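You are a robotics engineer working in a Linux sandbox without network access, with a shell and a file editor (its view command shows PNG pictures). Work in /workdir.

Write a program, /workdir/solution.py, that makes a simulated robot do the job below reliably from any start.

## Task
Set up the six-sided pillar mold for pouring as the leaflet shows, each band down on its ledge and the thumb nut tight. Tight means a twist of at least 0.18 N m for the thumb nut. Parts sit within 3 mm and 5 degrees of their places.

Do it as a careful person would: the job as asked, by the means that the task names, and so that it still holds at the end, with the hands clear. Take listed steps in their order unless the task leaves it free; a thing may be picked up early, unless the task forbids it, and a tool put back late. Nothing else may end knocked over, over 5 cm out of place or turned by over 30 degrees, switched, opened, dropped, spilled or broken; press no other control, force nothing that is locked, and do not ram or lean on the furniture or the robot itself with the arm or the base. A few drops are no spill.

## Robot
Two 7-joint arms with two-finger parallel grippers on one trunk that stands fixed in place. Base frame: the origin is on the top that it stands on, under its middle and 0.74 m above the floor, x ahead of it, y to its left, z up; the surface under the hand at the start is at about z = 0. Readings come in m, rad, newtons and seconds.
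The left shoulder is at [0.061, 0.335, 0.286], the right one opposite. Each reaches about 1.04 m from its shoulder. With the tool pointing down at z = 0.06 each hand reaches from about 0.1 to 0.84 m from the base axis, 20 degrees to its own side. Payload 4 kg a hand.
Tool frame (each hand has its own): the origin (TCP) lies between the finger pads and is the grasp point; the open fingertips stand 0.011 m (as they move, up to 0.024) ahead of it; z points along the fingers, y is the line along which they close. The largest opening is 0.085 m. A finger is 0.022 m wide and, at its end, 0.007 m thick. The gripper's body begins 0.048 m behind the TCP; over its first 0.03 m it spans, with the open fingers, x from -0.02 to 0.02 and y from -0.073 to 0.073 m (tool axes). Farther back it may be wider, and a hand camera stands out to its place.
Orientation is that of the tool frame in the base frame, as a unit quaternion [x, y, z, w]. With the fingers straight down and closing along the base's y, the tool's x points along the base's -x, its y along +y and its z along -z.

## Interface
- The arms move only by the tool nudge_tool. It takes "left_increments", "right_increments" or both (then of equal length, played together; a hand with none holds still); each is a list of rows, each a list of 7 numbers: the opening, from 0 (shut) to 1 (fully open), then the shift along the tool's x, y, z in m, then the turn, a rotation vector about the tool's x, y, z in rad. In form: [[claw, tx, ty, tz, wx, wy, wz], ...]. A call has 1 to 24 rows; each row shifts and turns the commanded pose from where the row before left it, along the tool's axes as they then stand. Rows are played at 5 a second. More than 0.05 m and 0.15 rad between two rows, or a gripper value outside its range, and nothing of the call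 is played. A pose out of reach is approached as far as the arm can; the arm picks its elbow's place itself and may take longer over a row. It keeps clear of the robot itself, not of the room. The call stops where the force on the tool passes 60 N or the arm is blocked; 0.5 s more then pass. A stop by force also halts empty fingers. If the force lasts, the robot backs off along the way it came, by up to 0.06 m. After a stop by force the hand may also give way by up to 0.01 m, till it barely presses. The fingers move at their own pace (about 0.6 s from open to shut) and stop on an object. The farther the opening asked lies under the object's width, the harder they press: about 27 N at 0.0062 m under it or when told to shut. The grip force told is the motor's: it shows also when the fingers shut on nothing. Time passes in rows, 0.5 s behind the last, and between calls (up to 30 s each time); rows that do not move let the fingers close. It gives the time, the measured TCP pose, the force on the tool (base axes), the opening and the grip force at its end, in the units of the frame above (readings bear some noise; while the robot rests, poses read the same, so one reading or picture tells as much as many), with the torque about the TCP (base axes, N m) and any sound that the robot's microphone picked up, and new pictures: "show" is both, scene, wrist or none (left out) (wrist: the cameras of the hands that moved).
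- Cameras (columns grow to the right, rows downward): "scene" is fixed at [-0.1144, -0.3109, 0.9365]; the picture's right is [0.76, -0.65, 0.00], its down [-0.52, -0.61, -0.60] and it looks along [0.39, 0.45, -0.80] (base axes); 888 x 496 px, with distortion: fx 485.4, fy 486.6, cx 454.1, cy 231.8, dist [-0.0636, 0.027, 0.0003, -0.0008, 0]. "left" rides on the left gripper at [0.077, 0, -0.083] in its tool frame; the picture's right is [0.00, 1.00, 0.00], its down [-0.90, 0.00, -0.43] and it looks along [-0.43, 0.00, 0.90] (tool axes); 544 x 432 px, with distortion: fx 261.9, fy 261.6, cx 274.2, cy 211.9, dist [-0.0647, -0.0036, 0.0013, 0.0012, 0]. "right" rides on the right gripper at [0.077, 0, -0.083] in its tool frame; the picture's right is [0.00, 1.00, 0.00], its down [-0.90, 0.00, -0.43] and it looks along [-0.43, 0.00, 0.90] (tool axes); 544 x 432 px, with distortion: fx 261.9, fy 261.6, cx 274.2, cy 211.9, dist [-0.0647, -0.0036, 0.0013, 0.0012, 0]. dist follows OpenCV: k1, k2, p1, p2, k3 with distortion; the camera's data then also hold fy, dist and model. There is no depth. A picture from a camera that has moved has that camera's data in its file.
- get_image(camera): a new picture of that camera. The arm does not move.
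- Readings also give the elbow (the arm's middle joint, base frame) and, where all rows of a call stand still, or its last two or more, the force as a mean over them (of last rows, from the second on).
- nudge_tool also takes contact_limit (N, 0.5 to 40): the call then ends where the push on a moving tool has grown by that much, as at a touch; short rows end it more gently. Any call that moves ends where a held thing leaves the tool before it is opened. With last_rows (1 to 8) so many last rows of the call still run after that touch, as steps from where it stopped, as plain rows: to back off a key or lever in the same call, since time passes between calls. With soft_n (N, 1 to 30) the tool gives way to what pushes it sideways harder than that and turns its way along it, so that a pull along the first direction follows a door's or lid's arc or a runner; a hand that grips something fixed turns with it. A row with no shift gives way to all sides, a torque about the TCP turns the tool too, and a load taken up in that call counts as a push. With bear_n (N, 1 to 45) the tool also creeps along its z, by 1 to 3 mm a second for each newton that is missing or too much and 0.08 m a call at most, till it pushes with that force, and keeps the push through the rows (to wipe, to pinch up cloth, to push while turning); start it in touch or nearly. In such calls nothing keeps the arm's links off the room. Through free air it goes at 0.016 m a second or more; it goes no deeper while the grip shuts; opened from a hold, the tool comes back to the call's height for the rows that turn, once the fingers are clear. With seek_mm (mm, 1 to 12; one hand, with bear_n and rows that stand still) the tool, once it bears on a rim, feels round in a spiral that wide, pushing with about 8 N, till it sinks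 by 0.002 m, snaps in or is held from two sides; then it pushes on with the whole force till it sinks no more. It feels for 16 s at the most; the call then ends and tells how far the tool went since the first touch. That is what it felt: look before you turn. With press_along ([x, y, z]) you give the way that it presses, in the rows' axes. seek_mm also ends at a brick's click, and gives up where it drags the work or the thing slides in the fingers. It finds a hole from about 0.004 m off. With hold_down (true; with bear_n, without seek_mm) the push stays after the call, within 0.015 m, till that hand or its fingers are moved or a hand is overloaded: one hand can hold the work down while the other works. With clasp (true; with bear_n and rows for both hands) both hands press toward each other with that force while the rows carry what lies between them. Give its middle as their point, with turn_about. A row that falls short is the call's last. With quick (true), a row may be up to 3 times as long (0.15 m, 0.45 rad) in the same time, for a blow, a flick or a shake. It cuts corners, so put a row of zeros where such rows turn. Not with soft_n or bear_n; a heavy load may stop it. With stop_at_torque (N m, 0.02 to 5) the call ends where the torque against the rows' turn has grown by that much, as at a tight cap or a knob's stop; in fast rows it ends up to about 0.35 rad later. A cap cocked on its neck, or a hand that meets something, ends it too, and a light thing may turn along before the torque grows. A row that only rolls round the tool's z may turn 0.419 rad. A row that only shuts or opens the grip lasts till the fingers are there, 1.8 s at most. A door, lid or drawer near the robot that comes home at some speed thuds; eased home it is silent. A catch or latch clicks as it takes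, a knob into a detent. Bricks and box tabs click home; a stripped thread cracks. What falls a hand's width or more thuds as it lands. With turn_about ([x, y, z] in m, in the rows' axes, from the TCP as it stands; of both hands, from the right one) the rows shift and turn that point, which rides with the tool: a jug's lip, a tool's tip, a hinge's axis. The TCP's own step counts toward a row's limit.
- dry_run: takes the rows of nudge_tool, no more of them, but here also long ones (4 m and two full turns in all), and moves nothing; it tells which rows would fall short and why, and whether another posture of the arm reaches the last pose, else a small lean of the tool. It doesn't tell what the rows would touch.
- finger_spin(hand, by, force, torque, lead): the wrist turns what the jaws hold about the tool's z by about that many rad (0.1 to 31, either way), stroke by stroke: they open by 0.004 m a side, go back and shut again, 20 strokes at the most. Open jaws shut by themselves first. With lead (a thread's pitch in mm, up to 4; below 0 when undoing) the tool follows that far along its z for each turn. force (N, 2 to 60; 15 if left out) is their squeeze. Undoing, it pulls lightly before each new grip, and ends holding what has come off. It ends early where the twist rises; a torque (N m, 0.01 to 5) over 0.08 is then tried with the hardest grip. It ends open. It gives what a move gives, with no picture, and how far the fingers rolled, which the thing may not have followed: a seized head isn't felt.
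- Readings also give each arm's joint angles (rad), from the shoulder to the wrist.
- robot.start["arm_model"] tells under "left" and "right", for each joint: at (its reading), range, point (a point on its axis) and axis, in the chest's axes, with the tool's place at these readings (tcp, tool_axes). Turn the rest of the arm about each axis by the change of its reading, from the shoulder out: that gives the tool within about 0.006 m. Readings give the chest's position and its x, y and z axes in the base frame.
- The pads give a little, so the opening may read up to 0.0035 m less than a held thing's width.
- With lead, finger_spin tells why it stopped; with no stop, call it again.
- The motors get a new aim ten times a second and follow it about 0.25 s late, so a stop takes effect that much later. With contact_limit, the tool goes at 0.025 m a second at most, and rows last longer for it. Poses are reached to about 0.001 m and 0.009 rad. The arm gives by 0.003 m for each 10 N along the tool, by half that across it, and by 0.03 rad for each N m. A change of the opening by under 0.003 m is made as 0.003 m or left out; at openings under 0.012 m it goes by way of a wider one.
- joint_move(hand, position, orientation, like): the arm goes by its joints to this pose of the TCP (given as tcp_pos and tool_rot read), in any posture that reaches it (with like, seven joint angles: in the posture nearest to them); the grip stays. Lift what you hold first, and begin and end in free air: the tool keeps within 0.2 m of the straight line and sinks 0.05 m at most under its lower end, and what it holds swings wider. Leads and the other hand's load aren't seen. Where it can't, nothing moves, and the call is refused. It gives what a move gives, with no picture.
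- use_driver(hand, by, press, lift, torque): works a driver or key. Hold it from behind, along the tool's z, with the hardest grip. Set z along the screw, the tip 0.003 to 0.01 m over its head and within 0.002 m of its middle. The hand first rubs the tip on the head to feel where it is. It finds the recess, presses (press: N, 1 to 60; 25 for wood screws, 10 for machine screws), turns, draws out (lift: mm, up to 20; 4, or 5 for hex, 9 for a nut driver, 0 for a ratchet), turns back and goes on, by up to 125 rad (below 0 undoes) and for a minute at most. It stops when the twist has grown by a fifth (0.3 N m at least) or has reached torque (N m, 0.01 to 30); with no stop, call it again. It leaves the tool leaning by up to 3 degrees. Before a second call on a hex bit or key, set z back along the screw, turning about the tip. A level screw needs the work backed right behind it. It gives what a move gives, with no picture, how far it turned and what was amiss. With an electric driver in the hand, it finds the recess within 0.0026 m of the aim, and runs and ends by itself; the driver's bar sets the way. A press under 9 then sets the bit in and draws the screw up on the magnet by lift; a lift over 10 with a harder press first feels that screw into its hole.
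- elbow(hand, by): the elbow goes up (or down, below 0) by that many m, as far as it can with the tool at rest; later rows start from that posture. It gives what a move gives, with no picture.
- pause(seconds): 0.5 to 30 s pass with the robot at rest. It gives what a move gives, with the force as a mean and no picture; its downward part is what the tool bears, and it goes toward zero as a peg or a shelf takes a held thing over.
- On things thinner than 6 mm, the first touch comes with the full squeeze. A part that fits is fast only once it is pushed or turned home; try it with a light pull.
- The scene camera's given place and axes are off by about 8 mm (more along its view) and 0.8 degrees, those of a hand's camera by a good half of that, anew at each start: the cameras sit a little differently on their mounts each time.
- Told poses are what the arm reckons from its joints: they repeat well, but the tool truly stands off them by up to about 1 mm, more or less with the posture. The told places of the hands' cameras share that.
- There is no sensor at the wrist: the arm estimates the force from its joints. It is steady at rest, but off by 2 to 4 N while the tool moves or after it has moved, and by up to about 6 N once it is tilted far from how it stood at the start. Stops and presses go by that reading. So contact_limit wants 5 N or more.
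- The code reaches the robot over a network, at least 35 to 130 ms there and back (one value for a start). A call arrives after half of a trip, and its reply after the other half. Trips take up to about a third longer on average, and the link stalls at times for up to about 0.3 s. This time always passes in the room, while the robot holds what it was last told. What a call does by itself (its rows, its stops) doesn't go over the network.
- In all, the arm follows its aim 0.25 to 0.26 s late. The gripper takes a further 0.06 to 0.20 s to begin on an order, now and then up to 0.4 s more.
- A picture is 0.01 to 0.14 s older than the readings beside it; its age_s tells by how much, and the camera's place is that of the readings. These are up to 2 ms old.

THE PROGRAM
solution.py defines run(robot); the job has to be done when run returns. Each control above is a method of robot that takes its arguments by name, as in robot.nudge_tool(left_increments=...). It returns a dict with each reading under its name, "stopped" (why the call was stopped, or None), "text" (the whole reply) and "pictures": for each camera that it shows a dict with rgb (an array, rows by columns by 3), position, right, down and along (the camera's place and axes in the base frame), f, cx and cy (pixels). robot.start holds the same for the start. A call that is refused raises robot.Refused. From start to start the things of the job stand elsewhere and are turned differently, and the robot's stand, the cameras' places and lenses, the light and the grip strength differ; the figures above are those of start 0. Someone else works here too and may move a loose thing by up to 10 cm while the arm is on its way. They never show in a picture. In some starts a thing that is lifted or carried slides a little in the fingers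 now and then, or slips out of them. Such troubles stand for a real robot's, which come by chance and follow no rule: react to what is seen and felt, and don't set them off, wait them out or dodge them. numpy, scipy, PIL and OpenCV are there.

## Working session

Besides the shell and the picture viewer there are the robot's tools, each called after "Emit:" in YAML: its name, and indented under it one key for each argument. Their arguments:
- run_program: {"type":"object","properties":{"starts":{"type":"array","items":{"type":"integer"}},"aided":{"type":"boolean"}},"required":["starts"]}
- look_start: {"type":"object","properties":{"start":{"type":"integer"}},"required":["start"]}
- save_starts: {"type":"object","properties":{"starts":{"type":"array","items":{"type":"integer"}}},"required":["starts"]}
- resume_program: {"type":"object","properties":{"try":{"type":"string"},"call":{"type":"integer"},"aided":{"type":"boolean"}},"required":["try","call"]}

Start 0 reads:
time_s: 0.0
left_tcp_pos: [0.4991, 0.4526, 0.3357]
left_tool_rot: [-0.001, 1.0, -0.001, 0.002]
left_force: [0.0, 0.0, 0.0]
left_torque: [0.0, 0.0, 0.0]
left_opening: 0.085
left_finger_force: 0.0
left_joint angles: [0.12, 0.372, 0.604, 1.358, -0.211, 1.473, -2.674]
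left_elbow: [0.216, 0.3169, 0.6759]
right_tcp_pos: [0.3759, -0.0009, 0.2609]
right_tool_rot: [0.0, 1.0, 0.0, 0.0]
right_force: [0.0, 0.0, 0.0]
right_torque: [0.0, 0.0, 0.0]
right_opening: 0.085
right_finger_force: 0.0
right_joint angles: [0.771, 0.391, -0.045, 1.518, 0.019, 1.232, 2.321]
right_elbow: [0.1789, -0.222, 0.6748]
chest position: [-0.0001, 0.0001, 0.2857]
chest axes: [[1.0, -0.0004, 0.0], [0.0004, 1.0, 0.0], [0.0, 0.0, 1.0]]
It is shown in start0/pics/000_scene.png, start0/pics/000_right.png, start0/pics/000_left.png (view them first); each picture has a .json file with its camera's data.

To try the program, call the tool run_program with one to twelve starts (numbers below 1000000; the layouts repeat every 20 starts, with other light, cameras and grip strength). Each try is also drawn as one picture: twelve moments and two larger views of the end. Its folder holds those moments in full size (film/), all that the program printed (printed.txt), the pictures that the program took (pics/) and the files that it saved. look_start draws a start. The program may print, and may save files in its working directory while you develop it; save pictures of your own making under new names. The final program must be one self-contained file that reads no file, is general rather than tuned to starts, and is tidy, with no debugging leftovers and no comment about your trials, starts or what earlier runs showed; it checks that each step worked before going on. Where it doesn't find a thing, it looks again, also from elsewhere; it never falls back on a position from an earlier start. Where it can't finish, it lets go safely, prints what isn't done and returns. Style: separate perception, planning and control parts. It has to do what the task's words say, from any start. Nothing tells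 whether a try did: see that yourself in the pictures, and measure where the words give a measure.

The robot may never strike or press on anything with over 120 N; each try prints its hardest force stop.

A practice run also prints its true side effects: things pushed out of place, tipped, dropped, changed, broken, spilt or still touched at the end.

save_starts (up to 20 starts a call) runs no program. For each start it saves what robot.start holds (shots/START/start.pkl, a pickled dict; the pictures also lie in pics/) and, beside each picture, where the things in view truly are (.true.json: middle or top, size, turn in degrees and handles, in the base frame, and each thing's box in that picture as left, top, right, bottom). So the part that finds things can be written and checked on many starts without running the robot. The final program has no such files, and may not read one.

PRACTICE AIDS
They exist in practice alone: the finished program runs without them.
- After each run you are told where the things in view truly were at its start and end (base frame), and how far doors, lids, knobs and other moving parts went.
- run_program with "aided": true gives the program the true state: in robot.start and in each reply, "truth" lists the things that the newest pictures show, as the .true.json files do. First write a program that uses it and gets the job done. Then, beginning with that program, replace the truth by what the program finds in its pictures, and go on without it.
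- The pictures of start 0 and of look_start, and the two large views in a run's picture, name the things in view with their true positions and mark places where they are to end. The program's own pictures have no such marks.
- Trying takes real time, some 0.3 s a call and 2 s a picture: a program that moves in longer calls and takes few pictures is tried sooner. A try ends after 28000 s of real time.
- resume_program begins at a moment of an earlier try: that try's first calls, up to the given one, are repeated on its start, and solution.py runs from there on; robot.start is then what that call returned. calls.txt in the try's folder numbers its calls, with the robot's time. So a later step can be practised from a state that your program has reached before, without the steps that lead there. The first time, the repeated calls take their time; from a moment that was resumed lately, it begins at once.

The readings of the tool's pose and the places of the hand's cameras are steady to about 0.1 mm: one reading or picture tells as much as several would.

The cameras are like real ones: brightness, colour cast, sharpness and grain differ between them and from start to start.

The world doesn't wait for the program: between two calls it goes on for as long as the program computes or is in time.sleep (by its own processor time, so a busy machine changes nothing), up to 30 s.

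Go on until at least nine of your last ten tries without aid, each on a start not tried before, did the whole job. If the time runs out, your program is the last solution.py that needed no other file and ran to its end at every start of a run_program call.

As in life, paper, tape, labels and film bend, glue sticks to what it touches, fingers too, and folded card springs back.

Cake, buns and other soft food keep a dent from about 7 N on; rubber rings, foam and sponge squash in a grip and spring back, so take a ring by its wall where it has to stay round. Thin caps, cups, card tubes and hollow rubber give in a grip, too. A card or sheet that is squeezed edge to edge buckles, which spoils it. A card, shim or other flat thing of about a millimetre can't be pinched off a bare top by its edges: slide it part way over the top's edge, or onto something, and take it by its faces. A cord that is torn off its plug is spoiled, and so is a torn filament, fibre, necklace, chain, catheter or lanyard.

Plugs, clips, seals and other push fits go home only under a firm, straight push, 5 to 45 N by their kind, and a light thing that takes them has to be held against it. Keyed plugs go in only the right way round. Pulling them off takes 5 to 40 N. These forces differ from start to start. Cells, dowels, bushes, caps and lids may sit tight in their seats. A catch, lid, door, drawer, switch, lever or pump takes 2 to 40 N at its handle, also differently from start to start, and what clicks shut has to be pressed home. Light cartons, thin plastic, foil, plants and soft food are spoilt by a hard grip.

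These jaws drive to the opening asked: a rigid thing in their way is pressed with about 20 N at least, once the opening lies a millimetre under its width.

```bash
cd /workdir; ls -laR . | head -50; cat start0/pics/*.json
```

```text
.:
total 16
drwxr-xr-x  4 agent agent 4096 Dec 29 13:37 .
drwxr-xr-x 22 root  root  4096 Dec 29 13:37 ..
drwxr-xr-x  2 agent agent 4096 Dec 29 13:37 pics
drwxr-xr-x  3 agent agent 4096 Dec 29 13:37 start0

./pics:
total 8
drwxr-xr-x 2 agent agent 4096 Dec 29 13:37 .
drwxr-xr-x 4 agent agent 4096 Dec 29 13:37 ..

./start0:
total 12
drwxr-xr-x 3 agent agent 4096 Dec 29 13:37 .
drwxr-xr-x 4 agent agent 4096 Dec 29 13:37 ..
drwxr-xr-x 2 agent agent 4096 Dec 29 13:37 pics

./start0/pics:
total 1256
drwxr-xr-x 2 agent agent   4096 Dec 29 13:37 .
drwxr-xr-x 3 agent agent   4096 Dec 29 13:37 ..
-rw-r--r-- 1 agent agent    275 Jan  1  1970 000_left.json
-rw-r--r-- 1 agent agent 342588 Jan  1  1970 000_left.png
-rw-r--r-- 1 agent agent    275 Jan  1  1970 000_right.json
-rw-r--r-- 1 agent agent 275188 Jan  1  1970 000_right.png
-rw-r--r-- 1 agent agent    276 Jan  1  1970 000_scene.json
-rw-r--r-- 1 agent agent 639885 Jan  1  1970 000_scene.png
{"position": [0.4213, 0.4527, 0.4196], "right": [-0.0007, 1.0, -0.002], "down": [0.9018, 0.0015, 0.4322], "along": [0.4322, -0.0014, -0.9018], "f": 261.9, "cx": 274.2, "cy": 211.9, "fy": 261.6, "dist": [-0.0647, -0.0036, 0.0013, 0.0012, 0], "model": "radial", "age_s": 0.026}{"position": [0.2987, 0.0007, 0.3433], "right": [0.0005, 1.0, -0.0011], "down": [0.9031, 0.0001, 0.4294], "along": [0.4294, -0.0012, -0.9031], "f": 261.9, "cx": 274.2, "cy": 211.9, "fy": 261.6, "dist": [-0.0647, -0.0036, 0.0013, 0.0012, 0], "model": "radial", "age_s": 0.029}{"position": [-0.1144, -0.3109, 0.9365], "right": [0.7625, -0.647,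 0.0], "down": [-0.5198, -0.6126, -0.5954], "along": [0.3852, 0.454, -0.8034], "f": 485.4, "cx": 454.1, "cy": 231.8, "fy": 486.6, "dist": [-0.0636, 0.027, 0.0003, -0.0008, 0], "model": "radial", "age_s": 0.039}
```

View /workdir/start0/pics/000_scene.png

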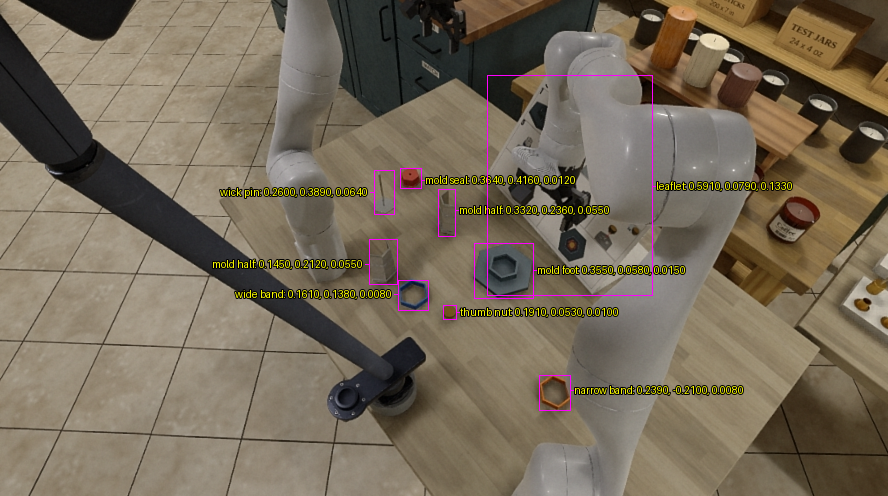

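View /workdir/start0/pics/000_right.png

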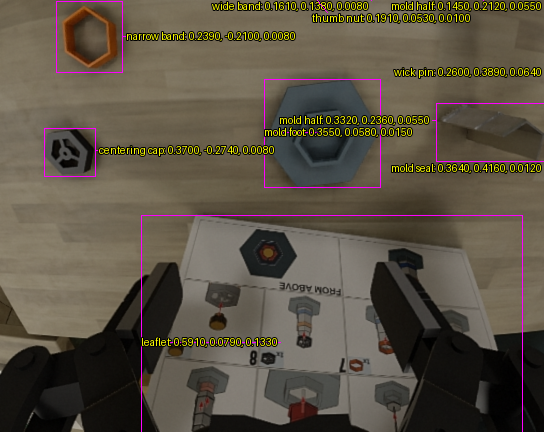

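View /workdir/start0/pics/000_left.png

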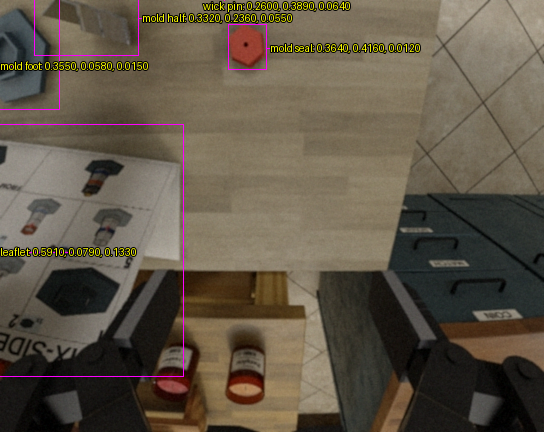

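Emit:
save_starts:
  starts: [0,1,2,3,4,5,6,7,8,9,10,11,12,13,14,15,16,17,18,19]

```text
shots/0: start.pkl, pics/000_scene.true.json, pics/000_right.true.json, pics/000_left.true.json
shots/1: start.pkl, pics/000_scene.true.json, pics/000_right.true.json, pics/000_left.true.json
shots/2: start.pkl, pics/000_scene.true.json, pics/000_right.true.json, pics/000_left.true.json
shots/3: start.pkl, pics/000_scene.true.json, pics/000_right.true.json, pics/000_left.true.json
shots/4: start.pkl, pics/000_scene.true.json, pics/000_right.true.json, pics/000_left.true.json
shots/5: start.pkl, pics/000_scene.true.json, pics/000_right.true.json, pics/000_left.true.json
shots/6: start.pkl, pics/000_scene.true.json, pics/000_right.true.json, pics/000_left.true.json
shots/7: start.pkl, pics/000_scene.true.json, pics/000_right.true.json, pics/000_left.true.json
shots/8: start.pkl, pics/000_scene.true.json, pics/000_right.true.json, pics/000_left.true.json
shots/9: start.pkl, pics/000_scene.true.json, pics/000_right.true.json, pics/000_left.true.json
shots/10: start.pkl, pics/000_scene.true.json, pics/000_right.true.json, pics/000_left.true.json
shots/11: start.pkl, pics/000_scene.true.json, pics/000_right.true.json, pics/000_left.true.json
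shots/12: start.pkl, pics/000_scene.true.json, pics/000_right.true.json, pics/000_left.true.json
shots/13: start.pkl, pics/000_scene.true.json, pics/000_right.true.json, pics/000_left.true.json
shots/14: start.pkl, pics/000_scene.true.json, pics/000_right.true.json, pics/000_left.true.json
shots/15: start.pkl, pics/000_scene.true.json, pics/000_right.true.json, pics/000_left.true.json
shots/16: start.pkl, pics/000_scene.true.json, pics/000_right.true.json, pics/000_left.true.json
shots/17: start.pkl, pics/000_scene.true.json, pics/000_right.true.json, pics/000_left.true.json
shots/18: start.pkl, pics/000_scene.true.json, pics/000_right.true.json, pics/000_left.true.json
shots/19: start.pkl, pics/000_scene.true.json, pics/000_right.true.json, pics/000_left.true.json
```

```bash
cd /workdir; ls -R shots | head -40; nproc; free -g; python3 -c "import cv2,scipy,numpy,sys;print(cv2.__version__,scipy.__version__,numpy.__version__,sys.version)"; pip list 2>/dev/null
```

```text
shots:
0
1
10
11
12
13
14
15
16
17
18
19
2
3
4
5
6
7
8
9

shots/0:
pics
start.pkl

shots/0/pics:
000_left.json
000_left.png
000_left.true.json
000_right.json
000_right.png
000_right.true.json
000_scene.json
000_scene.png
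000_scene.true.json

shots/1:
pics
start.pkl
2
               total        used        free      shared  buff/cache   available
Mem:               3           0           3           0           0           3
Swap:              0           0           0
4.12.0 1.16.1 2.3.5 3.13.15 (main, Aug  5 2026, 12:25:43) [GCC 15.3.0]
```

```bash
cd /workdir; cat shots/0/pics/000_scene.true.json; echo; cat shots/0/pics/000_right.true.json; echo; python3 -c "
import pickle
s=pickle.load(open('shots/0/start.pkl','rb'))
for k,v in s.items():
    if k=='pictures':
        for c,p in v.items(): print(c,{a:(b if a!='rgb' else b.shape) for a,b in p.items()})
    else: print(k,repr(v))
"
```

```text
{"time_s": 0.0, "things": [{"name": "mold foot", "centre": [0.355, 0.058, 0.015], "size": [0.143, 0.124, 0.03], "yaw": -83.0, "tilt": 0, "foot_top_z": [0.0, 0.03], "box": [474, 243, 533, 298]}, {"name": "wick pin", "centre": [0.26, 0.389, 0.064], "size": [0.055, 0.047, 0.128], "yaw": -117.0, "tilt": 0, "foot_top_z": [0.0, 0.128], "box": [374, 170, 394, 214]}, {"name": "mold seal", "centre": [0.364, 0.416, 0.012], "size": [0.055, 0.047, 0.024], "yaw": -113.0, "tilt": 0, "foot_top_z": [0.0, 0.024], "box": [400, 168, 421, 188]}, {"name": "mold half", "centre": [0.145, 0.212, 0.055], "size": [0.066, 0.028, 0.11], "yaw": -168.0, "tilt": 0, "foot_top_z": [0.0, 0.11], "box": [369, 239, 397, 284]}, {"name": "mold half", "centre": [0.332, 0.236, 0.055], "size": [0.066, 0.028, 0.11], "yaw": 65.0, "tilt": 0, "foot_top_z": [0.0, 0.11], "box": [438, 189, 455, 236]}, {"name": "wide band", "centre": [0.161, 0.138, 0.008], "size": [0.068, 0.059, 0.016], "yaw": 0.0, "tilt": 0, "foot_top_z": [0.0, 0.016], "box": [398, 280, 428, 310]}, {"name": "narrow band", "centre": [0.239, -0.21, 0.008], "size": [0.064, 0.055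, 0.016], "yaw": -7.0, "tilt": 0, "foot_top_z": [0.0, 0.016], "box": [539, 375, 570, 410]}, {"name": "centering cap", "centre": [0.37, -0.274, 0.008], "size": [0.065, 0.056, 0.015], "yaw": -147.0, "tilt": 0, "foot_top_z": [0.0, 0.015]}, {"name": "thumb nut", "centre": [0.191, 0.053, 0.01], "size": [0.028, 0.028, 0.02], "yaw": -136.0, "tilt": 0, "foot_top_z": [0.0, 0.02], "box": [443, 305, 456, 319]}, {"name": "leaflet", "centre": [0.591, 0.079, 0.133], "size": [0.42, 0.193, 0.265], "yaw": -99.0, "tilt": 0, "foot_top_z": [0.0, 0.265], "box": [487, 75, 652, 295]}]}
{"time_s": 0.0, "things": [{"name": "mold foot", "centre": [0.355, 0.058, 0.015], "size": [0.143, 0.124, 0.03], "yaw": -83.0, "tilt": 0, "foot_top_z": [0.0, 0.03], "box": [264, 79, 380, 187]}, {"name": "wick pin", "centre": [0.26, 0.389, 0.064], "size": [0.055, 0.047, 0.128], "yaw": -117.0, "tilt": 0, "foot_top_z": [0.0, 0.128], "box": [550, 46, 583, 97]}, {"name": "mold seal", "centre": [0.364, 0.416, 0.012], "size": [0.055, 0.047, 0.024], "yaw": -113.0, "tilt": 0, "foot_top_z": [0.0, 0.024], "box": [547, 128, 590, 171]}, {"name": "mold half", "centre": [0.145, 0.212, 0.055], "size": [0.066, 0.028, 0.11], "yaw": -168.0, "tilt": 0, "foot_top_z": [0.0, 0.11], "box": [463, -39, 504, -20]}, {"name": "mold half", "centre": [0.332, 0.236, 0.055], "size": [0.066, 0.028, 0.11], "yaw": 65.0, "tilt": 0, "foot_top_z": [0.0, 0.11], "box": [436, 103, 546, 161]}, {"name": "wide band", "centre": [0.161, 0.138, 0.008], "size": [0.068, 0.059, 0.016], "yaw": 0.0, "tilt": 0, "foot_top_z": [0.0, 0.016], "box": [375, -51, 445, -6]}, {"name": "narrow band", "centre": [0.239, -0.21, 0.008], "size": [0.064, 0.055, 0.016], "yaw": -7.0, "tilt": 0, "foot_top_z": [0.0, 0.016], "box": [56, 1, 122, 72]}, {"name": "centering cap", "centre":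 [0.37, -0.274, 0.008], "size": [0.065, 0.056, 0.015], "yaw": -147.0, "tilt": 0, "foot_top_z": [0.0, 0.015], "box": [44, 128, 95, 176]}, {"name": "thumb nut", "centre": [0.191, 0.053, 0.01], "size": [0.028, 0.028, 0.02], "yaw": -136.0, "tilt": 0, "foot_top_z": [0.0, 0.02], "box": [312, -41, 342, -6]}, {"name": "leaflet", "centre": [0.591, 0.079, 0.133], "size": [0.42, 0.193, 0.265], "yaw": -99.0, "tilt": 0, "foot_top_z": [0.0, 0.265], "box": [141, 215, 522, 475]}]}
stopped None
text 'time_s: 0.0\nleft_tcp_pos: [0.4991, 0.4526, 0.3357]\nleft_tool_rot: [-0.001, 1.0, -0.001, 0.002]\nleft_force: [0.0, 0.0, 0.0]\nleft_torque: [0.0, 0.0, 0.0]\nleft_opening: 0.085\nleft_finger_force: 0.0\nleft_joint angles: [0.12, 0.372, 0.604, 1.358, -0.211, 1.473, -2.674]\nleft_elbow: [0.216, 0.3169, 0.6759]\nright_tcp_pos: [0.3759, -0.0009, 0.2609]\nright_tool_rot: [0.0, 1.0, 0.0, 0.0]\nright_force: [0.0, 0.0, 0.0]\nright_torque: [0.0, 0.0, 0.0]\nright_opening: 0.085\nright_finger_force: 0.0\nright_joint angles: [0.771, 0.391, -0.045, 1.518, 0.019, 1.232, 2.321]\nright_elbow: [0.1789, -0.222, 0.6748]\nchest position: [-0.0001, 0.0001, 0.2857]\nchest axes: [[1.0, -0.0004, 0.0], [0.0004, 1.0, 0.0], [0.0, 0.0, 1.0]]'
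time_s 0.0
left_tcp_pos [0.4991, 0.4526, 0.3357]
left_tool_rot [-0.001, 1.0, -0.001, 0.002]
left_force [0.0, 0.0, 0.0]
left_torque [0.0, 0.0, 0.0]
left_opening 0.085
left_finger_force 0.0
left_joint angles [0.12, 0.372, 0.604, 1.358, -0.211, 1.473, -2.674]
left_elbow [0.216, 0.3169, 0.6759]
right_tcp_pos [0.3759, -0.0009, 0.2609]
right_tool_rot [0.0, 1.0, 0.0, 0.0]
right_force [0.0, 0.0, 0.0]
right_torque [0.0, 0.0, 0.0]
right_opening 0.085
right_finger_force 0.0
right_joint angles [0.771, 0.391, -0.045, 1.518, 0.019, 1.232, 2.321]
right_elbow [0.1789, -0.222, 0.6748]
chest position [-0.0001, 0.0001, 0.2857]
chest axes [[1.0, -0.0004, 0.0], [0.0004, 1.0, 0.0], [0.0, 0.0, 1.0]]
scene {'position': array([-0.1144, -0.3109,  0.9365]), 'right': array([ 0.7625, -0.647 ,  0.    ]), 'down': array([-0.5198, -0.6126, -0.5954]), 'along': array([ 0.3852,  0.454 , -0.8034]), 'f': 485.4, 'cx': 454.1, 'cy': 231.8, 'fy': 486.6, 'dist': array([-0.0636,  0.027 ,  0.0003, -0.0008,  0.    ]), 'model': 'radial', 'age_s': 0.039, 'rgb': (496, 888, 3)}
right {'position': array([0.2987, 0.0007, 0.3433]), 'right': array([ 5.0e-04,  1.0e+00, -1.1e-03]), 'down': array([9.031e-01, 1.000e-04, 4.294e-01]), 'along': array([ 0.4294, -0.0012, -0.9031]), 'f': 261.9, 'cx': 274.2, 'cy': 211.9, 'fy': 261.6, 'dist': array([-0.0647, -0.0036,  0.0013,  0.0012,  0.    ]), 'model': 'radial', 'age_s': 0.029, 'rgb': (432, 544, 3)}
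left {'position': array([0.4213, 0.4527, 0.4196]), 'right': array([-7.e-04,  1.e+00, -2.e-03]), 'down': array([0.9018, 0.0015, 0.4322]), 'along': array([ 0.4322, -0.0014, -0.9018]), 'f': 261.9, 'cx': 274.2, 'cy': 211.9, 'fy': 261.6, 'dist': array([-0.0647, -0.0036,  0.0013,  0.0012,  0.    ]), 'model': 'radial', 'age_s': 0.026, 'rgb': (432, 544, 3)}
arm_model {'left': {'at': [0.12113, 0.37245, 0.60319, 1.35699, -0.21136, 1.47358, -2.67297], 'range': [[-3.05433, 3.05433], [-2.19911, 2.19911], [-3.05433, 3.05433], [0.03491, 2.53073], [-3.05433, 3.05433], [-2.04204, 2.04204], [-3.05433, 3.05433]], 'point': [[0.06, 0.33, -0.1283], [0.0606, 0.3353, 0.0], [0.1374, 0.3324, 0.196], [0.2161, 0.3176, 0.3906], [0.4038, 0.4058, 0.3695], [0.4979, 0.4534, 0.3594], [0.4985, 0.453, 0.1919]], 'axis': [[0.0, 0.0, -1.0], [0.1208, 0.9927, 0.0], [0.3612, -0.0439, 0.9315], [-0.4251, 0.8813, 0.2064], [0.8877, 0.4505, -0.0952], [-0.4528, 0.8916, -0.0025], [0.0028, -0.0014, -1.0]], 'slides': [False, False, False, False, False, False, False], 'tcp': [0.4989, 0.4528, 0.0499], 'tool_axes': [[-1.0, -0.0014, -0.0028], [-0.0014, 1.0, -0.0014], [0.0028, -0.0014, -1.0]]}, 'right': {'at': [0.77196, 0.39183, -0.0452, 1.51809, 0.01868, 1.23273, 2.32146], 'range': [[-3.05433, 3.05433], [-2.19911, 2.19911], [-3.05433, 3.05433], [0.03491, 2.53073], [-3.05433, 3.05433], [-2.04204, 2.04204], [-3.05433, 3.05433]], 'point': [[0.06, -0.33, -0.1283], [0.0637, -0.3339, 0.0], [0.1258, -0.2824, 0.1945], [0.1787, -0.222, 0.389], [0.3082, -0.0738, 0.3199], [0.3762, -0.0007, 0.2847], [0.376, -0.0007, 0.1172]], 'axis': [[0.0, 0.0, 1.0], [-0.6976, 0.7165, 0.0], [-0.2736, -0.2664, -0.9242], [-0.7268, 0.6866, 0.0173], [-0.6435, -0.6896, 0.3323], [-0.7312, 0.6822, -0.0003], [0.0002, 0.0007, 1.0]], 'slides': [False, False, False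, False, False, False, False], 'tcp': [0.376, -0.0008, -0.0248], 'tool_axes': [[-1.0, 0.0001, 0.0002], [0.0001, 1.0, -0.0007], [-0.0002, -0.0007, -1.0]]}}
```

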